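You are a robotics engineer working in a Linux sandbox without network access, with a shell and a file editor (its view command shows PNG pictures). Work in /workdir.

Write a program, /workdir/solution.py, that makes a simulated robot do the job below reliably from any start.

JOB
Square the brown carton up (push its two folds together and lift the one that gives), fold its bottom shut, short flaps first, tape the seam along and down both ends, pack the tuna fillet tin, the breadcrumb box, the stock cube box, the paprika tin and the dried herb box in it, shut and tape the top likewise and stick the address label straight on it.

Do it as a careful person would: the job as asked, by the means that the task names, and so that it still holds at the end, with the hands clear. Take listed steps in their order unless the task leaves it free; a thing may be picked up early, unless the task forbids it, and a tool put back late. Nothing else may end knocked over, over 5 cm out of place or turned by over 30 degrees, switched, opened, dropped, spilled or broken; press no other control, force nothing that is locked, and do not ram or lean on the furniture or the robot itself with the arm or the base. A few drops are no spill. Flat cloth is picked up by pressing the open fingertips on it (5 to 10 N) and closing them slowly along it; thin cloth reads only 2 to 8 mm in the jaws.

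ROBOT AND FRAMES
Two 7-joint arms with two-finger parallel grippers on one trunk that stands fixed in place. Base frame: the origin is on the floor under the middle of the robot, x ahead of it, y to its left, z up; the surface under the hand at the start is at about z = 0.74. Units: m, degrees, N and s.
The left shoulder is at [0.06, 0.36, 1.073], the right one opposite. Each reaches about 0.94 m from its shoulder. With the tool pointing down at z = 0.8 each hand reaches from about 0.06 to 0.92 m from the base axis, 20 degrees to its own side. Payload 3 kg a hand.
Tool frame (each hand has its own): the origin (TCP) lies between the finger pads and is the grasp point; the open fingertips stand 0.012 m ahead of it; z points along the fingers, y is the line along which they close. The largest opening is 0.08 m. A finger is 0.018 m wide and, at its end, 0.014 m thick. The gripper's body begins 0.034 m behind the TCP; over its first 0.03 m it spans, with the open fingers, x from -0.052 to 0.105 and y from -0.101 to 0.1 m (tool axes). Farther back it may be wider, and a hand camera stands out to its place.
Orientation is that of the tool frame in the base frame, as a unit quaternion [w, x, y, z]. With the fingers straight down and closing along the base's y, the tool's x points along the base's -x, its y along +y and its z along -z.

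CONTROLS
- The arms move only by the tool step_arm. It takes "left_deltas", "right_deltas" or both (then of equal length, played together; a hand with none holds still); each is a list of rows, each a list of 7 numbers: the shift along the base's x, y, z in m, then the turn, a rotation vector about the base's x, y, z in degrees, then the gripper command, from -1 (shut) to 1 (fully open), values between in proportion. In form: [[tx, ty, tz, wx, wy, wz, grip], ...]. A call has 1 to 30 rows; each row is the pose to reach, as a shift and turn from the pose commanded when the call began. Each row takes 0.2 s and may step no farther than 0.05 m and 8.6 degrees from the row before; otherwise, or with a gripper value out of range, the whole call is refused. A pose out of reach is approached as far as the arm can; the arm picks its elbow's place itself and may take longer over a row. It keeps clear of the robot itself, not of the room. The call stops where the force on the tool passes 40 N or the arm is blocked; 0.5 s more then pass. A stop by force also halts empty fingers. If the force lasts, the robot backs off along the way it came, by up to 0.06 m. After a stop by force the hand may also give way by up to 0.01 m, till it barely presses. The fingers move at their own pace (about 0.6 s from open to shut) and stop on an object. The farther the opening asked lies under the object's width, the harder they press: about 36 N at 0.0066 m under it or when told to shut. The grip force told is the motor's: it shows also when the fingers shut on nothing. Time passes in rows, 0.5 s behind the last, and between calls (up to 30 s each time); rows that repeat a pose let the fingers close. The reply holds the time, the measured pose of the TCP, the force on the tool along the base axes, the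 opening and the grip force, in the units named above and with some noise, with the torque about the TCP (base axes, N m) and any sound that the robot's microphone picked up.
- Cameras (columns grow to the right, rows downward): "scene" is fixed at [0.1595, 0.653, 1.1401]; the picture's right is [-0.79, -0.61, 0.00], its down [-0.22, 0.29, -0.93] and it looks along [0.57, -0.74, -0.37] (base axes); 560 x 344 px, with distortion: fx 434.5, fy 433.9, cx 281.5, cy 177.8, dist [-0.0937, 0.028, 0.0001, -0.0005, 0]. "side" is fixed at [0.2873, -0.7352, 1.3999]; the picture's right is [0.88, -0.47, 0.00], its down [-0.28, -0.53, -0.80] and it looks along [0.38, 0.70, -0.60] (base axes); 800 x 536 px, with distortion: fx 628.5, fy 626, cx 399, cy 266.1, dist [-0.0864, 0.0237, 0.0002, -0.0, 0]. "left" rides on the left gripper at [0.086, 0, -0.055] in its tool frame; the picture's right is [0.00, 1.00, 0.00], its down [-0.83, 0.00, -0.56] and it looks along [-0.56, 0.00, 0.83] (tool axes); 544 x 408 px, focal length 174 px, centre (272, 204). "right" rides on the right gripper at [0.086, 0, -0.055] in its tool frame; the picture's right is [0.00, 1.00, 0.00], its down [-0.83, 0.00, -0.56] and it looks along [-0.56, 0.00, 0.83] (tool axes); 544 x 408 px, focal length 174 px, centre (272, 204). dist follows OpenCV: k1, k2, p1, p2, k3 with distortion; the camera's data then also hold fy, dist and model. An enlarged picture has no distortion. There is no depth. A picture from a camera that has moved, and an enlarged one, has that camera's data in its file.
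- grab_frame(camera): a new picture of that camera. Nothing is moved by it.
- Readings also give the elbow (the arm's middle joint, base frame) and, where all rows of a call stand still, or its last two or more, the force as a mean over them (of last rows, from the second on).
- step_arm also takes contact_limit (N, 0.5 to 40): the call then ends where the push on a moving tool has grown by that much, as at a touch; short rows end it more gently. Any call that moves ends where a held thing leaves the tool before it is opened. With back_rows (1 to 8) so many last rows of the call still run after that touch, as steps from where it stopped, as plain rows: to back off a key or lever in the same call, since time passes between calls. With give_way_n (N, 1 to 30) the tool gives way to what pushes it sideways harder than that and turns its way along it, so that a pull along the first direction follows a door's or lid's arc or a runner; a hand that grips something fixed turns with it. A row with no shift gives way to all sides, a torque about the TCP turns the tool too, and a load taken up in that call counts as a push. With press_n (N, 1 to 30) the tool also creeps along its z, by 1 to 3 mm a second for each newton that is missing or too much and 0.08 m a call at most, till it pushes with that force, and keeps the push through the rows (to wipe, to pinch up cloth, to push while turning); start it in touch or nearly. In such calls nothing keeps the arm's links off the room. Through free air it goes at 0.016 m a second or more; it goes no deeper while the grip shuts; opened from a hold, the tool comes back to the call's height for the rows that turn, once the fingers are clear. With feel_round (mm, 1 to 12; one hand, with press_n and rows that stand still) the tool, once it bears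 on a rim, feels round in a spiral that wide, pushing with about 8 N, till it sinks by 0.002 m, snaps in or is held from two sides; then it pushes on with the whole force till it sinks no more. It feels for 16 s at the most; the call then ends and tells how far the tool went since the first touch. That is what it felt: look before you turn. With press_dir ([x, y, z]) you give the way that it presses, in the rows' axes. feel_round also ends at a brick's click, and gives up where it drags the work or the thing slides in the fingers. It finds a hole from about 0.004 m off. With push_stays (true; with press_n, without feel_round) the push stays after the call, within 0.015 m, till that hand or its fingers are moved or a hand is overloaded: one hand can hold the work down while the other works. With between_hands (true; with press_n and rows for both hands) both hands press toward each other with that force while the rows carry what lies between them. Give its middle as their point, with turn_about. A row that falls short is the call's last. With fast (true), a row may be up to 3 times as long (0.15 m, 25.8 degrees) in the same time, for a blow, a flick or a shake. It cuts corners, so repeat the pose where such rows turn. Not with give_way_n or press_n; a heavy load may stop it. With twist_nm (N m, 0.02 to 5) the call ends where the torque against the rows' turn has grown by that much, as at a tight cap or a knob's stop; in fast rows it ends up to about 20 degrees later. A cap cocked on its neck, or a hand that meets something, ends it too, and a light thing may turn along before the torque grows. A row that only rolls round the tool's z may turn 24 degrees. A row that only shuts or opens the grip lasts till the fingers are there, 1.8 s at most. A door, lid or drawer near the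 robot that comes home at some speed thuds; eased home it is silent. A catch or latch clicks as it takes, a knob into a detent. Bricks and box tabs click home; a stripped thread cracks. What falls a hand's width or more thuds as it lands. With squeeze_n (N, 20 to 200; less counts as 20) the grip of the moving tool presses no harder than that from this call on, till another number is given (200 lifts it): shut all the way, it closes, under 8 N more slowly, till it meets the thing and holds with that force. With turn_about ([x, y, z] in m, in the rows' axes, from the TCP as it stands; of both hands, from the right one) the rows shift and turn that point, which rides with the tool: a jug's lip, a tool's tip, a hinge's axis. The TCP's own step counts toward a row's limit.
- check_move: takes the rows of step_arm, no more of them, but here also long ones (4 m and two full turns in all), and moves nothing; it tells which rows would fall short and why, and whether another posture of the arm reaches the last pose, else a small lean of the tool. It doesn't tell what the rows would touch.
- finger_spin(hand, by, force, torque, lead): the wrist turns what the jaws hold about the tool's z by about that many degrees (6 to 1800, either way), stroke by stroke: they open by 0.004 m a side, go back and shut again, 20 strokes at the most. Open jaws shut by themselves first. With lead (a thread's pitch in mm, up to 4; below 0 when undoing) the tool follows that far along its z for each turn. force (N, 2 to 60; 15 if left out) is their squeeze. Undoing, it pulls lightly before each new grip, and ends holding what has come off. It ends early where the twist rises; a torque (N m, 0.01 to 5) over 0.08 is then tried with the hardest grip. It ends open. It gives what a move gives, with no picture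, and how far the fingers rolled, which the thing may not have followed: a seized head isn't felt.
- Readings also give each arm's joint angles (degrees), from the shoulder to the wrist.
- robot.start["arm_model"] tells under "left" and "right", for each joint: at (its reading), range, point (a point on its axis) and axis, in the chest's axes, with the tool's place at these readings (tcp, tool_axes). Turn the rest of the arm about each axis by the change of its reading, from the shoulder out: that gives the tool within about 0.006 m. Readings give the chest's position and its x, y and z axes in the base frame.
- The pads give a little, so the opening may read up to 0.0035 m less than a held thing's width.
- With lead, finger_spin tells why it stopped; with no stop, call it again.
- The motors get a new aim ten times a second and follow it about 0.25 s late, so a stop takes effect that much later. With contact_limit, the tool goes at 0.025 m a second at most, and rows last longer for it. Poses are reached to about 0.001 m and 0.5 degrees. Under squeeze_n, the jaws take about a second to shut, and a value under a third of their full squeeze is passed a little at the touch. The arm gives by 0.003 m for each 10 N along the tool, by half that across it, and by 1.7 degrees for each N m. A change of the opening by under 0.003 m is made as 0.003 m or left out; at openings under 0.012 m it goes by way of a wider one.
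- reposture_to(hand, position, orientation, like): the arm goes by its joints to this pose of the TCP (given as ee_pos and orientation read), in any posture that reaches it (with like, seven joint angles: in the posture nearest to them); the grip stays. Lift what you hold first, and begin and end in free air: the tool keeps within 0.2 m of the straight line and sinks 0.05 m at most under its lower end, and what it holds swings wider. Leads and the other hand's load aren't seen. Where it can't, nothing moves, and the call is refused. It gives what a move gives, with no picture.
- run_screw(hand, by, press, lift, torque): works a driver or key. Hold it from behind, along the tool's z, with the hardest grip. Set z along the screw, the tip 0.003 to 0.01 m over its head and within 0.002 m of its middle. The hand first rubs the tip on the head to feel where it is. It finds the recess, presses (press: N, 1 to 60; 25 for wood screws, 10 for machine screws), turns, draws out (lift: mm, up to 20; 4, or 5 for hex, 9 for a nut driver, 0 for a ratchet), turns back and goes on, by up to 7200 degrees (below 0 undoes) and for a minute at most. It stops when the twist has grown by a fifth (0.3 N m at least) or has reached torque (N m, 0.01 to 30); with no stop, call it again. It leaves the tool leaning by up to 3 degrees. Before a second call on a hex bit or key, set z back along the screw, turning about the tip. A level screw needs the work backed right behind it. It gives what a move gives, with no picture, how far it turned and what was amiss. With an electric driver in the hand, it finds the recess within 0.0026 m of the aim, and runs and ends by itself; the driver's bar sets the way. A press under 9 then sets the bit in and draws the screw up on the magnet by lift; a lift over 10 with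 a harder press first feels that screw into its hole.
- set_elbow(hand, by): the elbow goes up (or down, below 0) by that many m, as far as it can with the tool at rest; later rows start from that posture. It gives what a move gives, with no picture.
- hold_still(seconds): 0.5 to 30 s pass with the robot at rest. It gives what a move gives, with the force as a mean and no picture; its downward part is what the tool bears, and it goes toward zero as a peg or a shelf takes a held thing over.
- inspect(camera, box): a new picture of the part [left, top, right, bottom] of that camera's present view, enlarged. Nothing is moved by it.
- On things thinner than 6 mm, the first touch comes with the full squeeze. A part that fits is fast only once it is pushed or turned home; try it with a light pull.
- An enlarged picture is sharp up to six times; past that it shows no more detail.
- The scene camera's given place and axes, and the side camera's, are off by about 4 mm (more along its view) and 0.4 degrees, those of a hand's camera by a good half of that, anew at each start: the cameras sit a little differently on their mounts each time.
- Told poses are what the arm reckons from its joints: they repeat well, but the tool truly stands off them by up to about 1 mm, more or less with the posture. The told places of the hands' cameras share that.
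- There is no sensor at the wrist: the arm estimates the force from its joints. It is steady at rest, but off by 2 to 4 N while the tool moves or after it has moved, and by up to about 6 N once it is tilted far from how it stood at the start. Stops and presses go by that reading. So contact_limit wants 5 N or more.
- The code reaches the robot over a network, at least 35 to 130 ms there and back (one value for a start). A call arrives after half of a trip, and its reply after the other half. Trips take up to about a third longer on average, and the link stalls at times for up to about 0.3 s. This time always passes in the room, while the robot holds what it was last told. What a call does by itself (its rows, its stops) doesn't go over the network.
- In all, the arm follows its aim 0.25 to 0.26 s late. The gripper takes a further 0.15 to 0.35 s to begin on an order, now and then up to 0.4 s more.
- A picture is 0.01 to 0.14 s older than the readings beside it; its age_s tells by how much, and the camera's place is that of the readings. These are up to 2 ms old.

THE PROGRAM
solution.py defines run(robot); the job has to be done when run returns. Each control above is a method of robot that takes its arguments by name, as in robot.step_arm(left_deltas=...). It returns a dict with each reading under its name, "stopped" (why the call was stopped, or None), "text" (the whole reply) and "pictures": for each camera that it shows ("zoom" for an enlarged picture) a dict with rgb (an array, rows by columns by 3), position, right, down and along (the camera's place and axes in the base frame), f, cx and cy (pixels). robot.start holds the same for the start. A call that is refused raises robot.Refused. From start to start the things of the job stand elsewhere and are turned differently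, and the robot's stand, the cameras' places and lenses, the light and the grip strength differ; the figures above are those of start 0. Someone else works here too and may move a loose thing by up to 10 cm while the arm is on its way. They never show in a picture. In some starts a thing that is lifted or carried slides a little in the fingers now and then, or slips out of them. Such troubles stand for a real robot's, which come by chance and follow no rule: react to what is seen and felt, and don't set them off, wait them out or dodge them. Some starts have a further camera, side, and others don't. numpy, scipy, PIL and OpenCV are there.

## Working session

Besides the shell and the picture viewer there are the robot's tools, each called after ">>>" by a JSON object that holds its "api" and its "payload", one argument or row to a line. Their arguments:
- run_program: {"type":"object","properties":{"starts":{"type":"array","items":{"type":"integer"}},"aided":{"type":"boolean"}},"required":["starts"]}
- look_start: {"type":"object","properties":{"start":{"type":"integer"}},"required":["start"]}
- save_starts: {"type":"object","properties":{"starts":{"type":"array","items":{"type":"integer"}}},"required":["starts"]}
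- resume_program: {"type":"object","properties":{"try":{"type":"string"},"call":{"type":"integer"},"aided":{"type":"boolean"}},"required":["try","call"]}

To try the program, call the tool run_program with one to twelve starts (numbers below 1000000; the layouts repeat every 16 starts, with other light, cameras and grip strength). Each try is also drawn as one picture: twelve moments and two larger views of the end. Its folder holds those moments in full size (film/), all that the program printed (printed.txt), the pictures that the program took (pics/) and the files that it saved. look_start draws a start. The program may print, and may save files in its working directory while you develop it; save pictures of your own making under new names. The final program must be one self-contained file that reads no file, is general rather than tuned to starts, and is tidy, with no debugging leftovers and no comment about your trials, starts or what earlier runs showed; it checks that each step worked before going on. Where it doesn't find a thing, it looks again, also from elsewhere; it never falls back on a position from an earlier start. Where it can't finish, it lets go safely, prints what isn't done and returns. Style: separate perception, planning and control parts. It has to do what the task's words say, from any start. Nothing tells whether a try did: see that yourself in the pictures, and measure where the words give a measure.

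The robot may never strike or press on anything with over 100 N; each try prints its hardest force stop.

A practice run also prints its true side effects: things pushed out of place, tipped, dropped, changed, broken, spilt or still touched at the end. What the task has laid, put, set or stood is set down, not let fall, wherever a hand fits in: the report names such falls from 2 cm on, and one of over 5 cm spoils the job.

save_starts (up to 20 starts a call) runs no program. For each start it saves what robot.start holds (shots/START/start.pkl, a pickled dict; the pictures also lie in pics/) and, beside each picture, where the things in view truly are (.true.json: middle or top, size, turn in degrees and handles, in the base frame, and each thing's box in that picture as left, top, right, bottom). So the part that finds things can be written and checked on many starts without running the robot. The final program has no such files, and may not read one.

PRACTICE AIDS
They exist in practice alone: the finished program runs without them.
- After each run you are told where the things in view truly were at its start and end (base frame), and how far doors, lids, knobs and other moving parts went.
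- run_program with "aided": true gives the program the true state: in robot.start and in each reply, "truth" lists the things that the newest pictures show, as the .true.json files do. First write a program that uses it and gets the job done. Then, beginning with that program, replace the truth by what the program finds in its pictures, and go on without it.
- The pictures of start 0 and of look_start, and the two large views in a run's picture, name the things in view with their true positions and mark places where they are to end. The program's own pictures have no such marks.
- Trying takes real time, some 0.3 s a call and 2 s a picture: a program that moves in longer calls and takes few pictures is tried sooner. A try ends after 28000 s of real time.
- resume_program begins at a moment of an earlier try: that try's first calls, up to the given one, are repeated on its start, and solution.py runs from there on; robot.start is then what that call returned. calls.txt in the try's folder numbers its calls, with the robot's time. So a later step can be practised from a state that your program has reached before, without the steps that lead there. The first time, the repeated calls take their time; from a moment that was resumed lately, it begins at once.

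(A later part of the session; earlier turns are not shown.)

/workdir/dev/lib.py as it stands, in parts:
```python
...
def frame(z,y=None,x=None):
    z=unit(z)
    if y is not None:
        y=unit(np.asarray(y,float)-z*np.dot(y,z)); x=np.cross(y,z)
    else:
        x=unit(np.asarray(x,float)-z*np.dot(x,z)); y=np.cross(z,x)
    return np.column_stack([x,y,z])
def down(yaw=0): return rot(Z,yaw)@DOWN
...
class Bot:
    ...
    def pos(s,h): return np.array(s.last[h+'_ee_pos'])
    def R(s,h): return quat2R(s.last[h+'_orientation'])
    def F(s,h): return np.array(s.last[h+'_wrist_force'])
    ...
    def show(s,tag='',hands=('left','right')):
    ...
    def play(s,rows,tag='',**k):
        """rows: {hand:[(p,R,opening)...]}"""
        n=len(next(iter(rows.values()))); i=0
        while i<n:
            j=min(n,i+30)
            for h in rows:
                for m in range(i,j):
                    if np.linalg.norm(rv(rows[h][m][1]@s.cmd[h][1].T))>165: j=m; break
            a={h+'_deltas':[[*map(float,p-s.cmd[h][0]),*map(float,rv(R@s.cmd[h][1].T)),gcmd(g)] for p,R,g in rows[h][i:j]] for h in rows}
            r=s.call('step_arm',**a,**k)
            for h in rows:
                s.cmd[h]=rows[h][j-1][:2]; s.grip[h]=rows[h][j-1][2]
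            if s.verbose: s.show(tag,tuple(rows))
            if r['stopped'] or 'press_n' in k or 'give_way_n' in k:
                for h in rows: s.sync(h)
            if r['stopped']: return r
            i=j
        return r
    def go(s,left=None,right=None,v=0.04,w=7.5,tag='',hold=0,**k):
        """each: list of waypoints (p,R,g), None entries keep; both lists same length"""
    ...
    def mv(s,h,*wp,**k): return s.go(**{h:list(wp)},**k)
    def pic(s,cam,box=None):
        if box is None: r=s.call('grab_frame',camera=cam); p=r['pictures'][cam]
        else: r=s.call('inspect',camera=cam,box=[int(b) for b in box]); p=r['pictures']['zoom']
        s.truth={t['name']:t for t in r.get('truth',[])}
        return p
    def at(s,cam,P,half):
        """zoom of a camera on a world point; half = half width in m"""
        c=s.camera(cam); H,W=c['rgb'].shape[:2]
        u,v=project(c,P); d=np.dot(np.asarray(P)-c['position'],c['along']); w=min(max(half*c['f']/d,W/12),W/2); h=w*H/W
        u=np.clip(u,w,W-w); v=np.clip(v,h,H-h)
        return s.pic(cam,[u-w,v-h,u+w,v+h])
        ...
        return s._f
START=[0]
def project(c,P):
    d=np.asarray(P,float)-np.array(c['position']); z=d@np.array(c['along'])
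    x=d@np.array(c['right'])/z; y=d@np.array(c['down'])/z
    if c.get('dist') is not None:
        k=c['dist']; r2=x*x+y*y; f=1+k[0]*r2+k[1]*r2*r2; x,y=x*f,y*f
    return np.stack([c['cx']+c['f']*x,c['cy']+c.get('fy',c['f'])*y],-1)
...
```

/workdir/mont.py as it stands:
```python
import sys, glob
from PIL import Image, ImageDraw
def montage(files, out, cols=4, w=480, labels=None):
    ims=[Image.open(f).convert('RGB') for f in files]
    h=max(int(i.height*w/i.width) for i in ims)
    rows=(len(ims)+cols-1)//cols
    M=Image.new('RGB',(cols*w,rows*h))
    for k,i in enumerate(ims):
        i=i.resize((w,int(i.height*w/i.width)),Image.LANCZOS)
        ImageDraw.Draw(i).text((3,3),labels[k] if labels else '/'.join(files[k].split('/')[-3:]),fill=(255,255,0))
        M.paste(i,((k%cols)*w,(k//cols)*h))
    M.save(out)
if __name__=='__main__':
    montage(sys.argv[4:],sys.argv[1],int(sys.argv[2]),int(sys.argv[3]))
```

View /workdir/v/a.png

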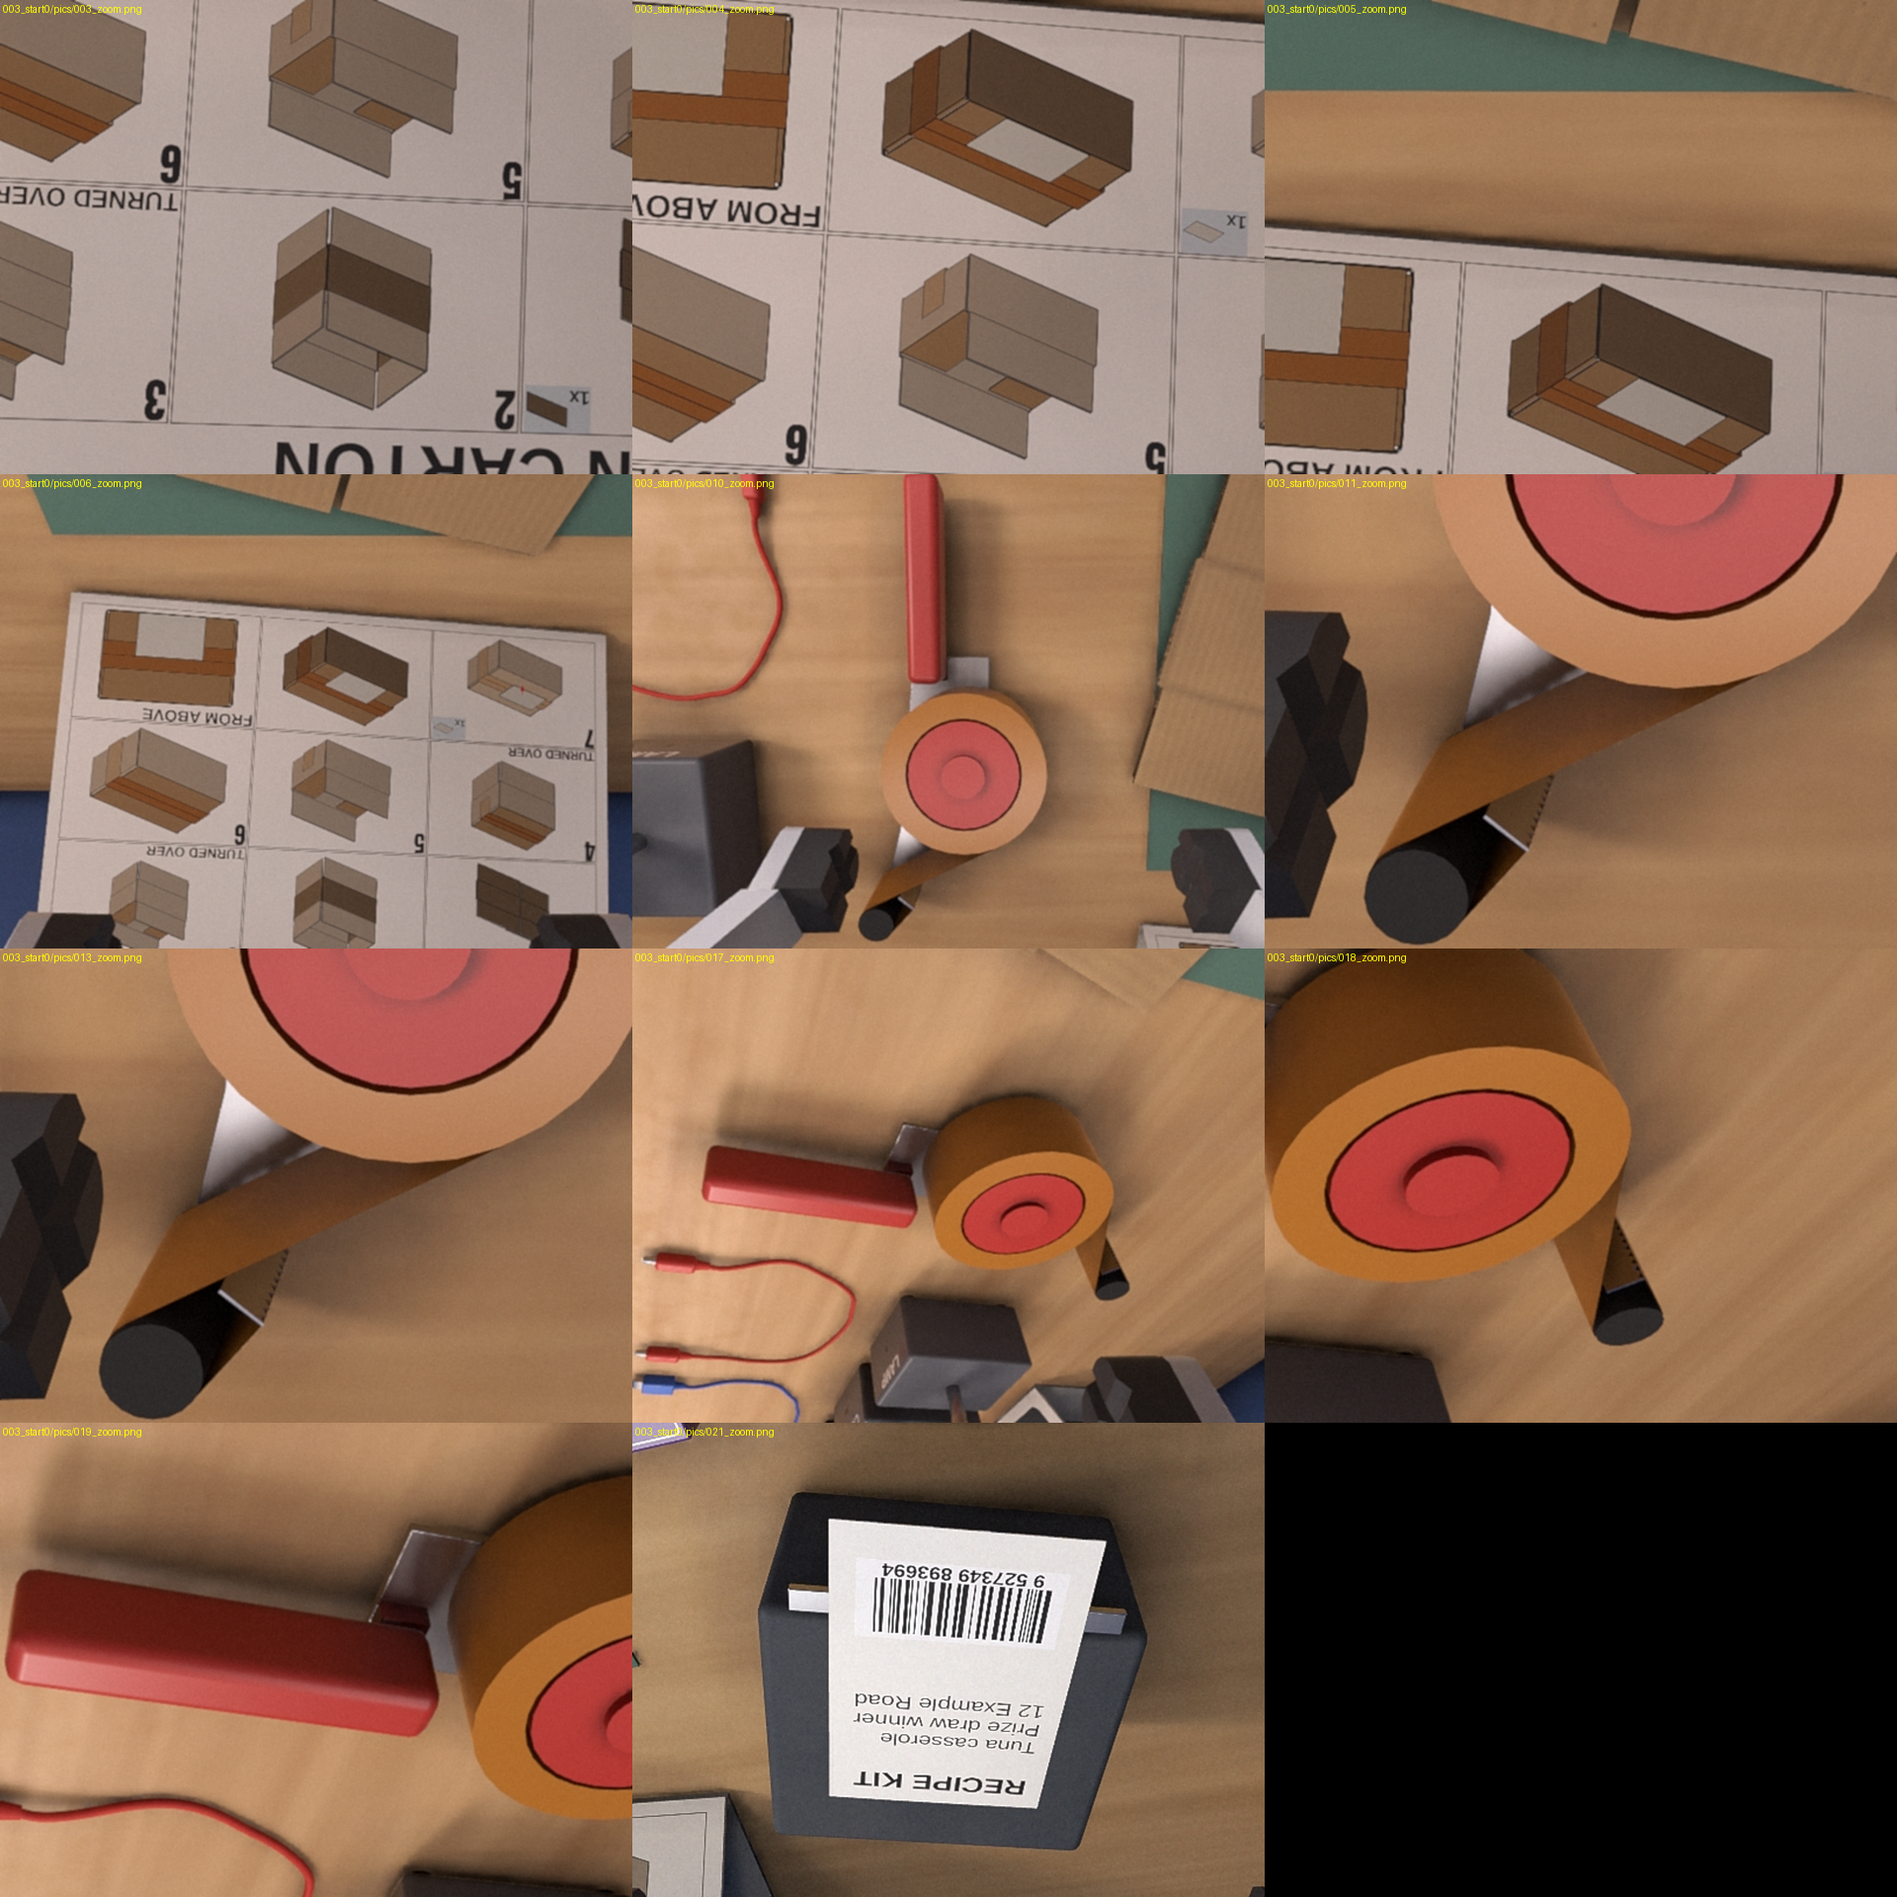

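```bash
cd /workdir && python3 - <<'E'
import re
s=open('dev/lib.py').read()
s=s.replace("""            if r['stopped'] or 'press_n' in k or 'give_way_n' in k:
""","""            short=any(np.linalg.norm(s.pos(h)-s.cmd[h][0])>0.02 for h in rows) and 'press_n' not in k
            if short and s.verbose: print('   SHORT', [l for l in r['text'].split('\\n') if not any(l.startswith(x) for x in ('left_','right_','chest','t:'))])
            if short: r['stopped']=r['stopped'] or 'short'
            if r['stopped'] or 'press_n' in k or 'give_way_n' in k:
""")
s=s.replace("START=[0]","""    def state(s,cam='side',P=None,half=0.3,tag=''):
        p=s.pic(cam) if P is None else s.at(cam,P,half)
        o=[]
        for n,t in s.truth.items():
            if n=='brown carton': o.append(f"C{t['centre']} yaw{t['yaw']} tilt{t['tilt']}")
            elif n.startswith('brown carton') and 'now' in t: o.append(''.join(w[0].upper()+(w[1] if w in('back','bottom') else '') for w in n.split()[2:])+f"={t['now']:.0f}")
            elif 'gun' in n or 'tape' in n: o.append(f"{n}{t.get('centre')} yaw{t.get('yaw')} tilt{t.get('tilt')}")
        print('    STATE',tag,' '.join(sorted(o)))
        return p
START=[0]""")
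open('dev/lib.py','w').write(s)
E
cat > solution.py <<'E'
import sys; sys.path.insert(0,'/workdir/dev')
from lib import *
def run(robot):
    b=Bot(robot); t0=time.time()
    c=np.array([0.739,-0.123,0.742]); a=np.radians(-105); u=np.array([np.cos(a),np.sin(a),0]); w=np.cross(Z,u)
    def tool(side,tilt):  # side +1: right hand; camera outward
        z=-Z*np.cos(np.radians(tilt))-side*u*np.sin(np.radians(tilt))
        return frame(z,x=side*u)
    def tcp(edge,R): # lower outer edge of the fingertip
        return edge-R@np.array([0.009,0,0.012])
    RL=tool(-1,28); RR=tool(1,10)
    pl=tcp(c-u*(0.11+0.03)+Z*0.002,RL); pr=tcp(c+u*(0.26+0.035)+Z*0.002,RR)
    b.go((pl+Z*0.12,RL,0.05),(pr+Z*0.12,RR,0.05),tag='above')
    b.go((pl+Z*0.01,),(pr+Z*0.01,),tag='down')
    b.go((pl,),(pr,),v=0.004,tag='down')
    b.state('side',c+u*0.07,0.35); b.state('scene',c+u*0.07,0.3)
    b.mv('left',(pl+u*0.013,),v=0.004,tag='l in',hold=2)
    for i in range(6):
        b.mv('right',(pr-u*(0.008+0.003*i),),v=0.004,hold=2); b.show()
        if np.dot(b.F('right'),u)>8: break
    b.state('side',c+u*0.07,0.35); b.state('scene',c+u*0.07,0.3)
    p0=b.cmd['right'][0]
    for th in (8,15,25):
        t=np.radians(th)
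        b.mv('right',(p0+0.15*(Z*(np.sin(t)-0.035)+u*(np.cos(t)-1)),),v=0.005,hold=2); b.show()
        b.state('side',c+u*0.07,0.35)
    print(time.time()-t0)
E
```

```text
(no output)
```

>>> {"api": "run_program", "payload": {
  "starts": [0],
  "aided": true
}}

```text
start 0: the program ran to its end; ended at 25 s after 20 calls; force stops 2, the hardest at 41 N; side effects: rk label feed is still touched; picture: runs/004_start0/film.png
truly, at the start (base frame, m): brown carton middle [0.739, -0.123, 0.744], turned -105.0 degrees; tuna fillet tin middle [0.571, 0.208, 0.753], turned 135.0 degrees; brown carton inside top [0.701, -0.113, 0.82], turned -105.0 degrees; breadcrumb box middle [0.733, 0.211, 0.756], turned 93.0 degrees; stock cube box middle [0.557, 0.097, 0.752], turned -92.0 degrees; paprika tin middle [0.637, 0.083, 0.755], turned -93.0 degrees; dried herb box middle [0.75, 0.07, 0.753], turned -89.0 degrees; address label middle [0.843, 0.168, 0.815], turned -107.0 degrees; brown carton back bottom flap middle [0.621, -0.247, 0.753], turned to 0.0 degrees (shut 90.0, open 0.0); brown carton right bottom flap middle [0.616, -0.282, 0.746], turned to -0.0 degrees (shut 90.0, open 0.0); brown carton front bottom flap middle [0.658, -0.102, 0.744], turned to 0.0 degrees (shut 90.0, open 0.0); slim hot pepper tuna can middle [0.605, 0.363, 0.768], turned -65.0 degrees; brown carton left bottom flap middle [0.671, -0.069, 0.75], turned to 0.0 degrees (shut 90.0, open 0.0); brown carton back wall middle [0.702, -0.268, 0.753], turned to 178.0 degrees (shut 90.0, open 0.0); brown carton right wall middle [0.693, -0.302, 0.746], turned to 2.0 degrees (shut 90.0, open 0.0); slim sweet corn tuna can middle [0.605, 0.445, 0.768], turned -125.0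 degrees
truly, at the end (base frame, m): brown carton middle [0.741, -0.119, 0.744], turned -105.0 degrees; tuna fillet tin middle [0.571, 0.208, 0.753], turned 135.0 degrees; brown carton inside top [0.703, -0.109, 0.82], turned -105.0 degrees; breadcrumb box middle [0.733, 0.211, 0.756], turned 93.0 degrees; stock cube box middle [0.557, 0.097, 0.752], turned -92.0 degrees; paprika tin middle [0.637, 0.083, 0.755], turned -93.0 degrees; dried herb box middle [0.75, 0.07, 0.753], turned -89.0 degrees; address label middle [0.843, 0.168, 0.815], turned -107.0 degrees; brown carton left wall middle [0.75, -0.085, 0.75], turned to 2.0 degrees (shut 90.0, open 0.0); brown carton right wall middle [0.693, -0.298, 0.746], turned to 2.0 degrees (shut 90.0, open 0.0); brown carton left top flap middle [0.827, -0.106, 0.75], turned to 0.0 degrees (shut 90.0, open 0.0); brown carton left bottom flap middle [0.673, -0.065, 0.75], turned to 0.0 degrees (shut 90.0, open 0.0); brown carton back wall middle [0.702, -0.264, 0.753], turned to 178.0 degrees (shut 90.0, open 0.0); brown carton right bottom flap middle [0.616, -0.277, 0.746], turned to -0.0 degrees (shut 90.0, open 0.0); brown carton right top flap middle [0.77, -0.319, 0.746], turned to -0.0 degrees (shut 90.0, open 0.0); brown carton back bottom flap middle [0.621, -0.242, 0.753], turned to 0.0 degrees (shut 90.0, open 0.0)
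truly, parts that move: brown carton back bottom flap turns from 90 (shut) to 0 (open) degrees: 0 at the start, 0 to 0 on the way, 0 at the end; brown carton right bottom flap turns from 90 (shut) to 0 (open) degrees: -0 at the start, -0 to -0 on the way, -0 at the end; brown carton front bottom flap turns from 90 (shut) to 0 (open) degrees: 0 at the start, 0 to 0 on the way, 0 at the end; brown carton left bottom flap turns from 90 (shut) to 0 (open) degrees: 0 at the start, 0 to 0 on the way, 0 at the end; brown carton back wall turns from 90 (shut) to 0 (open) degrees: 178 at the start, 178 to 178 on the way, 178 at the end; brown carton right wall turns from 90 (shut) to 0 (open) degrees: 2 at the start, 2 to 2 on the way, 2 at the end; brown carton left wall turns from 90 (shut) to 0 (open) degrees: 2 at the start, 2 to 2 on the way, 2 at the end; brown carton left top flap turns from 90 (shut) to 0 (open) degrees: 0 at the start, 0 to 0 on the way, 0 at the end
  -1.4   0.22] o0.05 g0.0 |r p[ 0.6661 -0.3918  0.7582] F[ 0.9 -0.2  1.3] T[0.07 0.18 0.03] o0.05 g0.1
[9] t=15.7  |r p[ 0.6672 -0.3891  0.7584] F[-0.5 -0.6  0.4] T[0.08 0.07 0.01] o0.05 g0.0
[9] t=15.7  |l p[ 0.7773 -0.0024  0.7814] F[-1.8  0.6 27.4] T[ 3.08 -1.47  0.19] o0.05 g0.1 |r p[ 0.6672 -0.3891  0.7584] F[-0.5 -0.6  0.4] T[0.08 0.07 0.01] o0.05 g0.0
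[10] t=16.9  |r p[ 0.668  -0.3861  0.7585] F[-1.  -0.7  0. ] T[ 0.14  0.03 -0.05] o0.05 g0.1
[10] t=16.9  |l p[ 0.7773 -0.0025  0.7813] F[-1.4 -0.1 27.4] T[ 3.13 -1.38  0.22] o0.05 g0.0 |r p[ 0.668  -0.3861  0.7585] F[-1.  -0.7  0. ] T[ 0.14  0.03 -0.05] o0.05 g0.1
[11] t=18.1  |r p[ 0.6687 -0.3834  0.7584] F[-0.8  0.4 -0.7] T[ 0.08  0.13 -0.07] o0.05 g0.0
[11] t=18.1  |l p[ 0.7769 -0.0028  0.7811] F[-1.8  0.7 27.8] T[ 3.18 -1.33  0.26] o0.05 g0.1 |r p[ 0.6687 -0.3834  0.7584] F[-0.8  0.4 -0.7] T[ 0.08  0.13 -0.07] o0.05 g0.0
[12] t=19.2  |r p[ 0.6698 -0.3802  0.7585] F[-0.2  0.1 -0.6] T[ 0.08  0.14 -0.1 ] o0.05 g0.1
[12] t=19.2  |l p[ 0.7769 -0.0029  0.781 ] F[-1.6  0.8 27.7] T[ 3.13 -1.26  0.21] o0.05 g0.1 |r p[ 0.6698 -0.3802  0.7585] F[-0.2  0.1 -0.6] T[ 0.08  0.14 -0.1 ] o0.05 g0.1
    STATE  BaBoF=0 BaW=178 C[0.741, -0.119, 0.744] yaw-105.0 tilt0 LBoF=0 LTF=0 LW=2 RBoF=-0 RTF=-0 RW=2
    STATE  BaBoF=0 BaW=178 C[0.741, -0.119, 0.744] yaw-105.0 tilt0 LBoF=0 LTF=0 LW=2 RBoF=-0 RTF=-0 RW=2
[15] t=21.1  |r p[ 0.6699 -0.3787  0.7737] F[-0.1 -0.7 -2. ] T[ 0.13  0.12 -0.08] o0.05 g0.0
[15] t=21.1  |l p[ 0.7768 -0.0031  0.7809] F[-1.1  0.6 28.9] T[ 3.28 -1.09  0.02] o0.05 g0.1 |r p[ 0.6699 -0.3787  0.7737] F[-0.1 -0.7 -2. ] T[ 0.13  0.12 -0.08] o0.05 g0.0
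    STATE  BaBoF=0 BaW=178 C[0.741, -0.119, 0.744] yaw-105.0 tilt0 LBoF=0 LTF=0 LW=2 RBoF=-0 RTF=-0 RW=2
[17] t=23.0  |r p[ 0.6707 -0.3752  0.792 ] F[ 0.6 -0.9 -2. ] T[ 0.21  0.13 -0.12] o0.05 g0.0
[17] t=23.0  |l p[ 0.7767 -0.0032  0.7808] F[-1.4  0.5 27.5] T[ 3.07 -1.24  0.07] o0.05 g0.1 |r p[ 0.6707 -0.3752  0.792 ] F[ 0.6 -0.9 -2. ] T[ 0.21  0.13 -0.12] o0.05 g0.0
    STATE  BaBoF=0 BaW=178 C[0.741, -0.119, 0.744] yaw-105.0 tilt0 LBoF=0 LTF=0 LW=2 RBoF=-0 RTF=-0 RW=2
[19] t=25.2  |r p[ 0.6728 -0.367   0.8164] F[-0.7  0.1 -1. ] T[ 0.    0.   -0.15] o0.05 g0.1
[19] t=25.2  |l p[ 0.7765 -0.0033  0.7807] F[-0.1  0.1 25.4] T[ 2.84 -1.12 -0.08] o0.05 g0.0 |r p[ 0.6728 -0.367   0.8164] F[-0.7  0.1 -1. ] T[ 0.    0.   -0.15] o0.05 g0.1
    STATE  BaBoF=0 BaW=178 C[0.741, -0.119, 0.744] yaw-105.0 tilt0 LBoF=0 LTF=0 LW=2 RBoF=-0 RTF=-0 RW=2
24.61890482902527
```

```bash
cd /workdir && head -12 runs/004_start0/printed.txt; python3 mont.py v/a.png 2 800 $(ls runs/004_start0/pics/*_zoom.png | head -4)
```

```text
[1] t=3.7 above |l p[0.7745 0.0088 0.8786] F[-1.9 -0.1  0.3] T[-0.13 -0.4   0.13] o0.05 g0.0 |r p[ 0.6641 -0.4025  0.8778] F[-0.5  0.6 -0.2] T[ 0.03  0.07 -0.07] o0.05 g0.1
[2] t=4.9 down |l p[0.7758 0.0099 0.8139] F[-0.5  0.5  0.8] T[-0.2  -0.1   0.08] o0.05 g0.0 ERR 45mm 0.9deg |r p[ 0.6644 -0.4017  0.8098] F[ 1.1  0.7 -1.9] T[ 0.    0.21 -0.05] o0.05 g0.0 ERR 42mm 0.1deg STOP stopped in row 3 (left hand): the force on the tool passed its limit at 40 N (the readings are from after the stop); the commanded pose is now the measured one
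   SHORT ["left joints allow a turn about the tool's z of: [130.0, -220.0]", "right joints allow a turn about the tool's z of: [240.0, -160.0]", 'stops so far: 1, the hardest at 40 N', 'stopped in row 3 (left hand): the force on the tool passed its limit at 40 N (the readings are from after the stop); the commanded pose is now the measured one']
[3] t=7.5 down |l p[0.7816 0.0098 0.8012] F[-1.2  0.5  0.1] T[-0.21 -0.36  0.14] o0.05 g0.1 ERR 43mm 7.6deg |r p[ 0.6653 -0.4002  0.7807] F[ 0.8  0.7 -1.6] T[ 0.02  0.16 -0.1 ] o0.05 g0.0 ERR 23mm 0.3deg STOP stopped in row 10 (left hand): the force on the tool passed its limit at 41 N (the readings are from after the stop); the commanded pose is now the measured one
   SHORT ["left joints allow a turn about the tool's z of: [130.0, -220.0]", "right joints allow a turn about the tool's z of: [240.0, -160.0]", 'stops so far: 2, the hardest at 41 N', 'stopped in row 10 (left hand): the force on the tool passed its limit at 41 N (the readings are from after the stop); the commanded pose is now the measured one']
    STATE  BaBoF=0 BaW=178 C[0.739, -0.123, 0.744] yaw-105.0 tilt0 LBoF=0 LTF=0 LW=2 RBoF=-0 RTF=-0 RW=2
    STATE  BaW=178 C[0.739, -0.123, 0.744] yaw-105.0 tilt0 LBoF=0 LTF=0 LW=2 RBoF=-0 RTF=-0 RW=2 red tape gun[0.737, -0.535, 0.769] yaw0.0 tilt0
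[6] t=11.0 l in |l p[ 0.7778 -0.0021  0.7818] F[-1.9  2.4 28.7] T[ 3.04 -1.35  0.28] o0.05 g0.0 ERR 24mm 4.4deg
   SHORT ["left joints allow a turn about the tool's z of: [130.0, -220.0]", 'stops so far: 2, the hardest at 41 N']
[7] t=13.3  |r p[ 0.6656 -0.3952  0.758 ] F[-0.3 -0.9  3.3] T[0.09 0.11 0.1 ] o0.05 g0.0
[7] t=13.3  |l p[ 0.7777 -0.0023  0.7817] F[-2.   1.6 28.8] T[ 3.15 -1.4   0.31] o0.05 g0.1 |r p[ 0.6656 -0.3952  0.758 ] F[-0.3 -0.9  3.3] T[0.09 0.11 0.1 ] o0.05 g0.0
[8] t=14.5  |r p[ 0.6661 -0.3918  0.7582] F[ 0.9 -0.2  1.3] T[0.07 0.18 0.03] o0.05 g0.1
```

View /workdir/v/a.png

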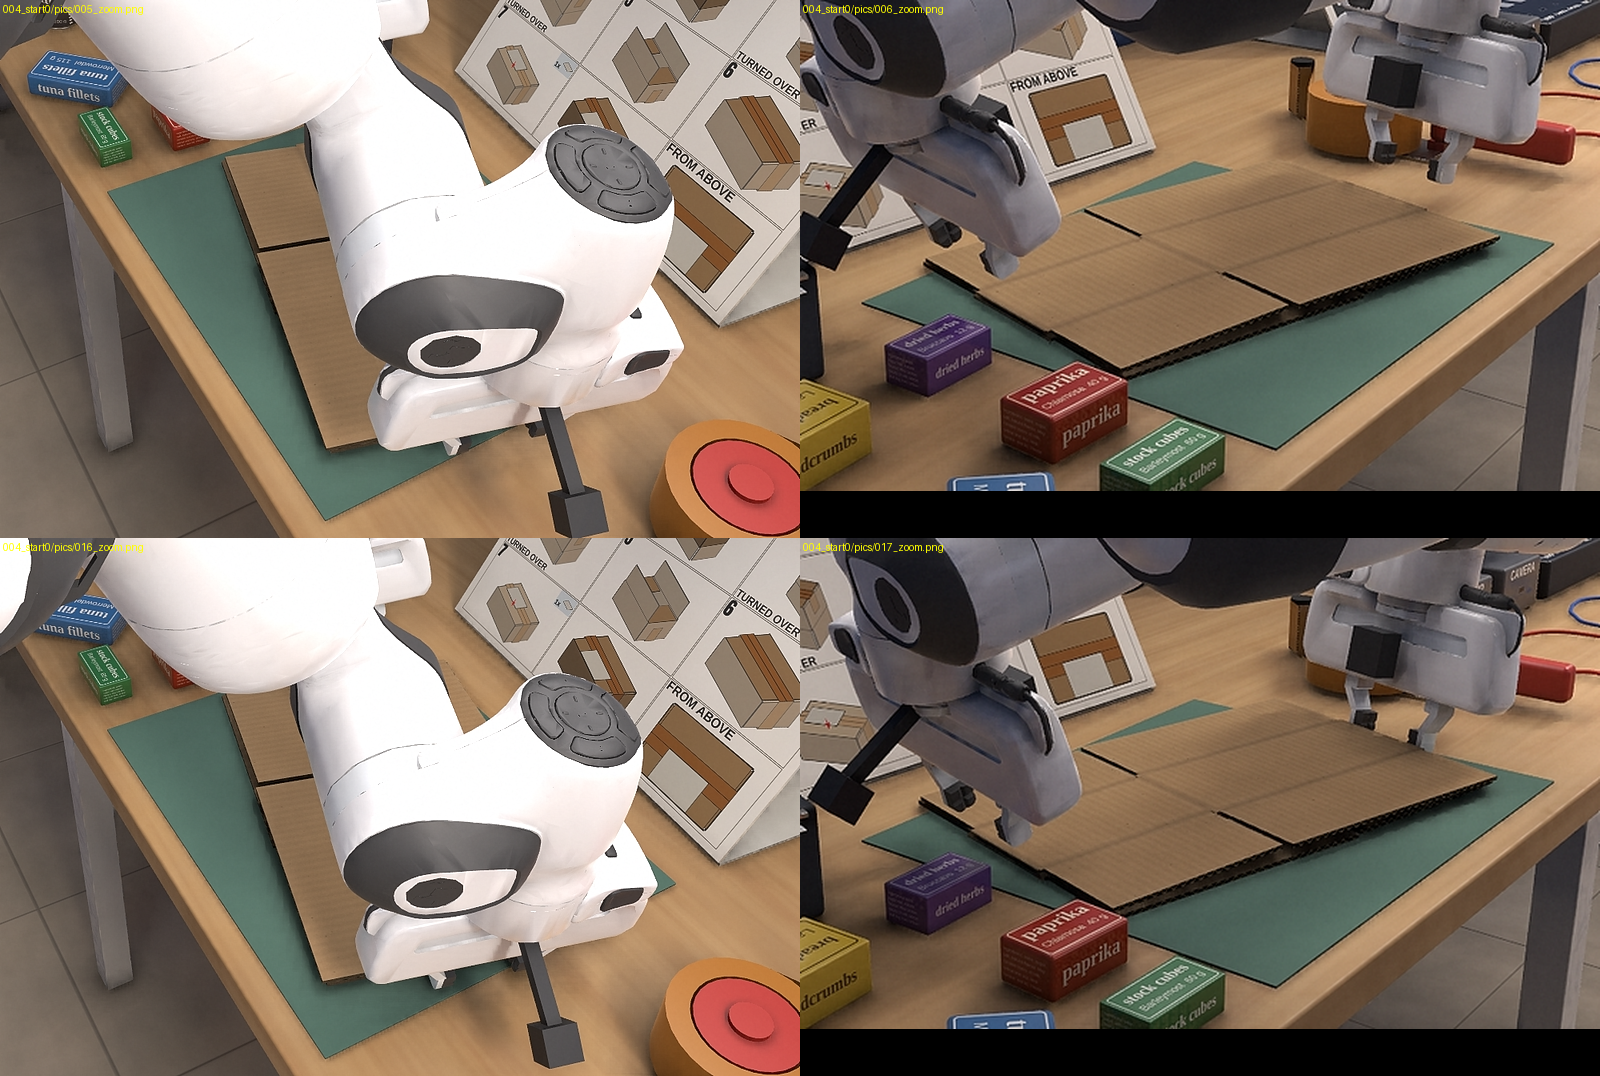

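```bash
cd /workdir && cat > dev/ortho.py <<'E'
import sys; sys.path.insert(0,'/workdir/dev')
from lib import *
import cv2
from PIL import Image, ImageDraw
def ortho(c,z,x0,x1,y0,y1,res=0.001):
    xs=np.arange(x1,x0,-res); ys=np.arange(y1,y0,-res)
    Xg,Yg=np.meshgrid(xs,ys,indexing='ij'); P=np.stack([Xg,Yg,np.full_like(Xg,z)],-1)
    uv=project(c,P).astype(np.float32)-0.5
    return cv2.remap(np.ascontiguousarray(c['rgb']),uv[...,0],uv[...,1],cv2.INTER_LINEAR)
def loadpic(f):
    c=json.load(open(f[:-4]+'.json')); c['rgb']=np.array(Image.open(f).convert('RGB')); return c
def mark(im,x1,y1,res,step=0.05):
    I=Image.fromarray(im); d=ImageDraw.Draw(I)
    for x in np.arange(0.3,1.2,step):
        r=(x1-x)/res; d.line([(0,r),(I.width,r)],fill=(255,255,255),width=1); d.text((2,r),f'{x:.2f}',fill=(255,255,0))
    for y in np.arange(-1,1,step):
        r=(y1-y)/res; d.line([(r,0),(r,I.height)],fill=(255,255,255),width=1); d.text((r,2),f'{y:.2f}',fill=(255,255,0))
    return I
E
python3 - <<'E'
import sys; sys.path.insert(0,'/workdir/dev')
from ortho import *
for s in range(16):
    S=pickle.load(open(f'/workdir/shots/{s}/start.pkl','rb'))
    c=S['pictures']['right']
    im=ortho(c,0.742,0.4,0.95,-0.9,0.2,0.002)
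    f=im.astype(float); g=(f[...,1]>f[...,0]*1.12)&(f[...,1]>f[...,2]*0.95)&(f[...,2]>f[...,0]*1.0)&(f[...,1]>50)
    g=cv2.morphologyEx(g.astype(np.uint8),cv2.MORPH_OPEN,np.ones((3,3)))
    n,l,st,_=cv2.connectedComponentsWithStats(g)
    red=(f[...,0]>f[...,1]*2)&(f[...,0]>100)
    rr,cc=np.nonzero(g)
    row=g[int((0.95-0.53)/0.002)]
    print(s,'cams',list(S['pictures']),'matx',0.95-rr.max()*0.002,0.95-np.percentile(rr,0.5)*0.002,'maty right',0.2-np.percentile(cc,99.9)*0.002, 'scene',S['pictures']['scene']['position'],S['pictures']['scene']['rgb'].shape, S['pictures']['scene']['f'], c['rgb'].shape,c['f'],S['right_ee_pos'],S['left_ee_pos'])
c=loadpic('/workdir/runs/003_start0/pics/010_zoom.png')
a=mark(ortho(c,0.794,0.56,0.92,-0.63,-0.44,0.0004),0.92,-0.44,0.0004,0.02)
b=mark(ortho(c,0.742,0.56,0.92,-0.63,-0.44,0.0004),0.92,-0.44,0.0004,0.02)
c=loadpic('/workdir/runs/003_start0/pics/017_zoom.png')
d=mark(ortho(c,0.794,0.56,0.92,-0.63,-0.44,0.0004),0.92,-0.44,0.0004,0.02)
M=Image.new('RGB',(a.width*3,a.height)); M.paste(a,(0,0)); M.paste(b,(a.width,0)); M.paste(d,(2*a.width,0)); M.save('/workdir/v/a.png')
E
```

```text
0 cams ['scene', 'right', 'left', 'side'] matx 0.5359999999999999 0.86 maty right -0.37799999999999995 scene [0.1595 0.653  1.1401] (344, 560, 3) 434.5 (408, 544, 3) 174.3 [0.4983, -0.1902, 0.9782] [0.476, 0.237, 1.0185]
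1 cams ['scene', 'right', 'left', 'side'] matx 0.5339999999999999 0.86 maty right -0.48000000000000004 scene [-0.0978 -1.0201  1.3823] (344, 560, 3) 434.5 (408, 544, 3) 174.3 [0.5239, -0.3493, 1.0013] [0.531, 0.1614, 0.9814]
2 cams ['scene', 'right', 'left', 'side'] matx 0.5339999999999999 0.858 maty right -0.48000000000000004 scene [ 0.1378 -0.8542  1.1978] (344, 560, 3) 423.8 (408, 544, 3) 174.3 [0.5719, -0.3367, 1.0328] [0.6385, 0.1265, 1.0604]
3 cams ['scene', 'right', 'left', 'side'] matx 0.53 0.858 maty right -0.48200000000000004 scene [0.1645 0.5785 1.1074] (344, 560, 3) 434.5 (408, 544, 3) 174.3 [0.5046, -0.2933, 1.0137] [0.6473, 0.1655, 0.9898]
4 cams ['scene', 'right', 'left', 'side'] matx 0.532 0.866 maty right -0.434 scene [ 0.1451 -0.7655  1.1065] (344, 560, 3) 434.5 (408, 544, 3) 174.3 [0.5413, -0.2286, 1.0549] [0.4879, 0.1722, 1.0589]
5 cams ['scene', 'right', 'left', 'side'] matx 0.526 0.862 maty right -0.47600000000000003 scene [-0.1982 -1.0585  1.2308] (344, 560, 3) 434.5 (408, 544, 3) 174.3 [0.5774, -0.3699, 1.0001] [0.5547, 0.139, 0.9998]
6 cams ['scene', 'right', 'left', 'side'] matx 0.516 0.858 maty right -0.47800000000000004 scene [ 0.3596 -0.9494  1.2472] (344, 560, 3) 427.4 (408, 544, 3) 174.3 [0.4687, -0.3076, 1.0017] [0.6254, 0.2066, 1.0392]
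7 cams ['scene', 'right', 'left', 'side'] matx 0.53 0.862 maty right -0.47800000000000004 scene [ 0.0552 -0.7301  1.086 ] (344, 560, 3) 434.5 (408, 544, 3) 174.3 [0.5267, -0.3471, 0.9756] [0.6088, 0.117, 1.0123]
8 cams ['scene', 'right', 'left', 'side'] matx 0.528 0.858 maty right -0.38199999999999995 scene [ 0.2898 -0.8035  1.2645] (344, 560, 3) 427.0 (408, 544, 3) 174.3 [0.5389, -0.1766, 1.0332] [0.6061, 0.247, 1.0666]
9 cams ['scene', 'right', 'left', 'side'] matx 0.5359999999999999 0.86 maty right -0.48200000000000004 scene [-0.0137 -1.1241  1.3992] (344, 560, 3) 434.5 (408, 544, 3) 174.3 [0.6136, -0.318, 1.0764] [0.6036, 0.1415, 0.9778]
10 cams ['scene', 'right', 'left', 'side'] matx 0.53 0.866 maty right -0.48600000000000004 scene [ 0.1832 -1.2096  1.2584] (344, 560, 3) 434.5 (408, 544, 3) 174.3 [0.562, -0.2772, 1.0276] [0.5342, 0.1173, 1.0567]
11 cams ['scene', 'right', 'left', 'side'] matx 0.532 0.858 maty right -0.532 scene [ 0.1818 -0.9586  1.1141] (344, 560, 3) 434.5 (408, 544, 3) 174.3 [0.4639, -0.3112, 0.9848] [0.4221, 0.5739, 1.0806]
12 cams ['scene', 'right', 'left', 'side'] matx 0.532 0.87 maty right -0.53 scene [0.0087 0.8185 1.2006] (344, 560, 3) 434.5 (408, 544, 3) 174.3 [0.5582, -0.3951, 1.0144] [0.4218, 0.5729, 1.0119]
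13 cams ['scene', 'right', 'left', 'side'] matx 0.53 0.85 maty right -0.48200000000000004 scene [0.318  0.651  1.2366] (344, 560, 3) 434.5 (408, 544, 3) 174.3 [0.4582, -0.2498, 1.0642] [0.5194, 0.1368, 1.0528]
14 cams ['scene', 'right', 'left', 'side'] matx 0.5339999999999999 0.862 maty right -0.5780000000000001 scene [0.0759 0.8215 1.3137] (344, 560, 3) 434.5 (408, 544, 3) 174.3 [0.4409, -0.4324, 1.0657] [0.4376, 0.5435, 1.0568]
15 cams ['scene', 'right', 'left', 'side'] matx 0.532 0.864 maty right -0.48200000000000004 scene [ 0.0964 -1.2461  1.1557] (344, 560, 3) 434.5 (408, 544, 3) 174.3 [0.5519, -0.2917, 1.001] [0.5974, 0.1185, 1.0434]
```

View /workdir/v/a.png

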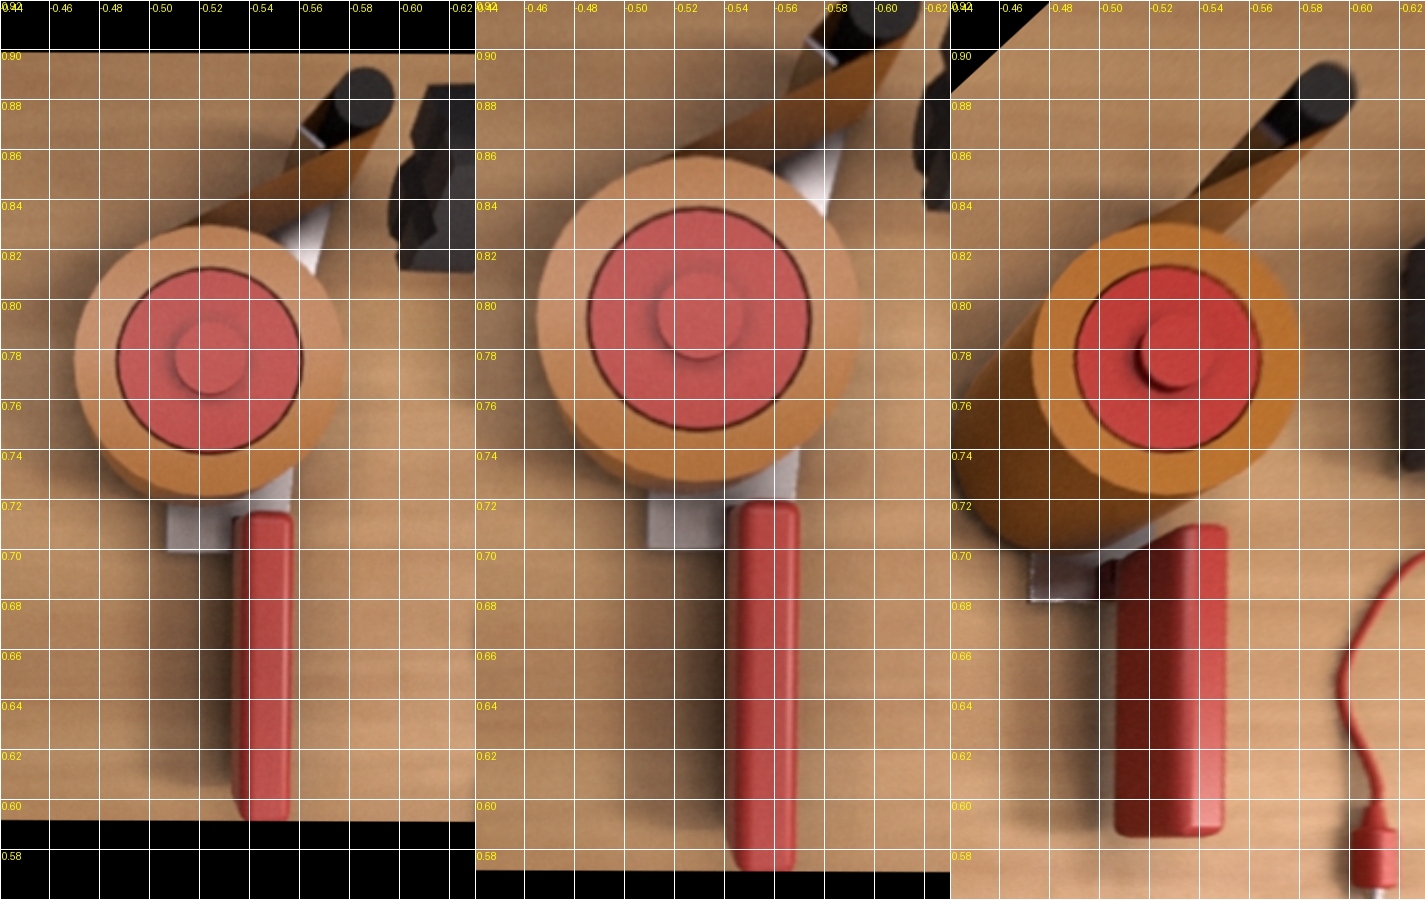

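```bash
cd /workdir
cat > solution.py <<'E'
import sys; sys.path.insert(0,'/workdir/dev')
from lib import *
def run(robot):
    b=Bot(robot); t0=time.time()
    c=np.array([0.739,-0.123,0.742]); a=np.radians(-105); u=np.array([np.cos(a),np.sin(a),0]); w=np.cross(Z,u)
    m=c+u*0.075
    R=down(-15)
    b.mv('right',(m+Z*0.06,R,0.08),(m+Z*0.027,))
    b.mv('right',(None,),press_n=6,hold=8)
    b.mv('right',(np.array([0.66,-0.24,b.pos('right')[2]]),down(0)),press_n=6,v=0.01,w=2)
    b.mv('right',(b.pos('right')+Z*0.1,))
    b.state('side',m,0.35)
    t=b.truth['brown carton']; c=np.array(t['centre']); c[2]=0.742; a=np.radians(t['yaw']); u=np.array([np.cos(a),np.sin(a),0]); w=np.cross(Z,u)
    def tool(side,tilt,cam=1):  # side +1: right hand; camera outward
        z=-Z*np.cos(np.radians(tilt))-side*u*np.sin(np.radians(tilt))
        return frame(z,x=side*u*cam)
    def tcp(edge,R): # inner edge of the fingertip
        return edge-R@np.array([-0.009,0,0.012])
    RL=tool(-1,10); RR=tool(1,0)
    pl=tcp(c-u*(0.11+0.012)+Z*0.005,RL); pr=tcp(c+u*(0.26+0.015)+Z*0.002,RR)
    b.go((pl+Z*0.12,RL,0.05),(pr+Z*0.12,RR,0.05),tag='above')
    b.go((pl+Z*0.01,),(pr+Z*0.01,),tag='down')
    b.go((pl,),(pr,),v=0.004,tag='down')
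    b.mv('left',(pl+u*0.012,),v=0.004,tag='l in',hold=2)
    for i in range(8):
        b.mv('right',(pr-u*(0.008+0.003*i),),v=0.004,hold=2)
        if np.dot(b.F('right'),u)>8: break
    b.show(); b.state('scene',c+u*0.07,0.3)
    p0=b.cmd['right'][0]
    for th in (8,15,25):
        t=np.radians(th)
        b.mv('right',(p0+0.15*(Z*(np.sin(t)-0.035)+u*(np.cos(t)-1)),),v=0.005,hold=2); b.show()
        b.state('scene',c+u*0.07,0.3)
    print(time.time()-t0)
E
```

```text
(no output)
```

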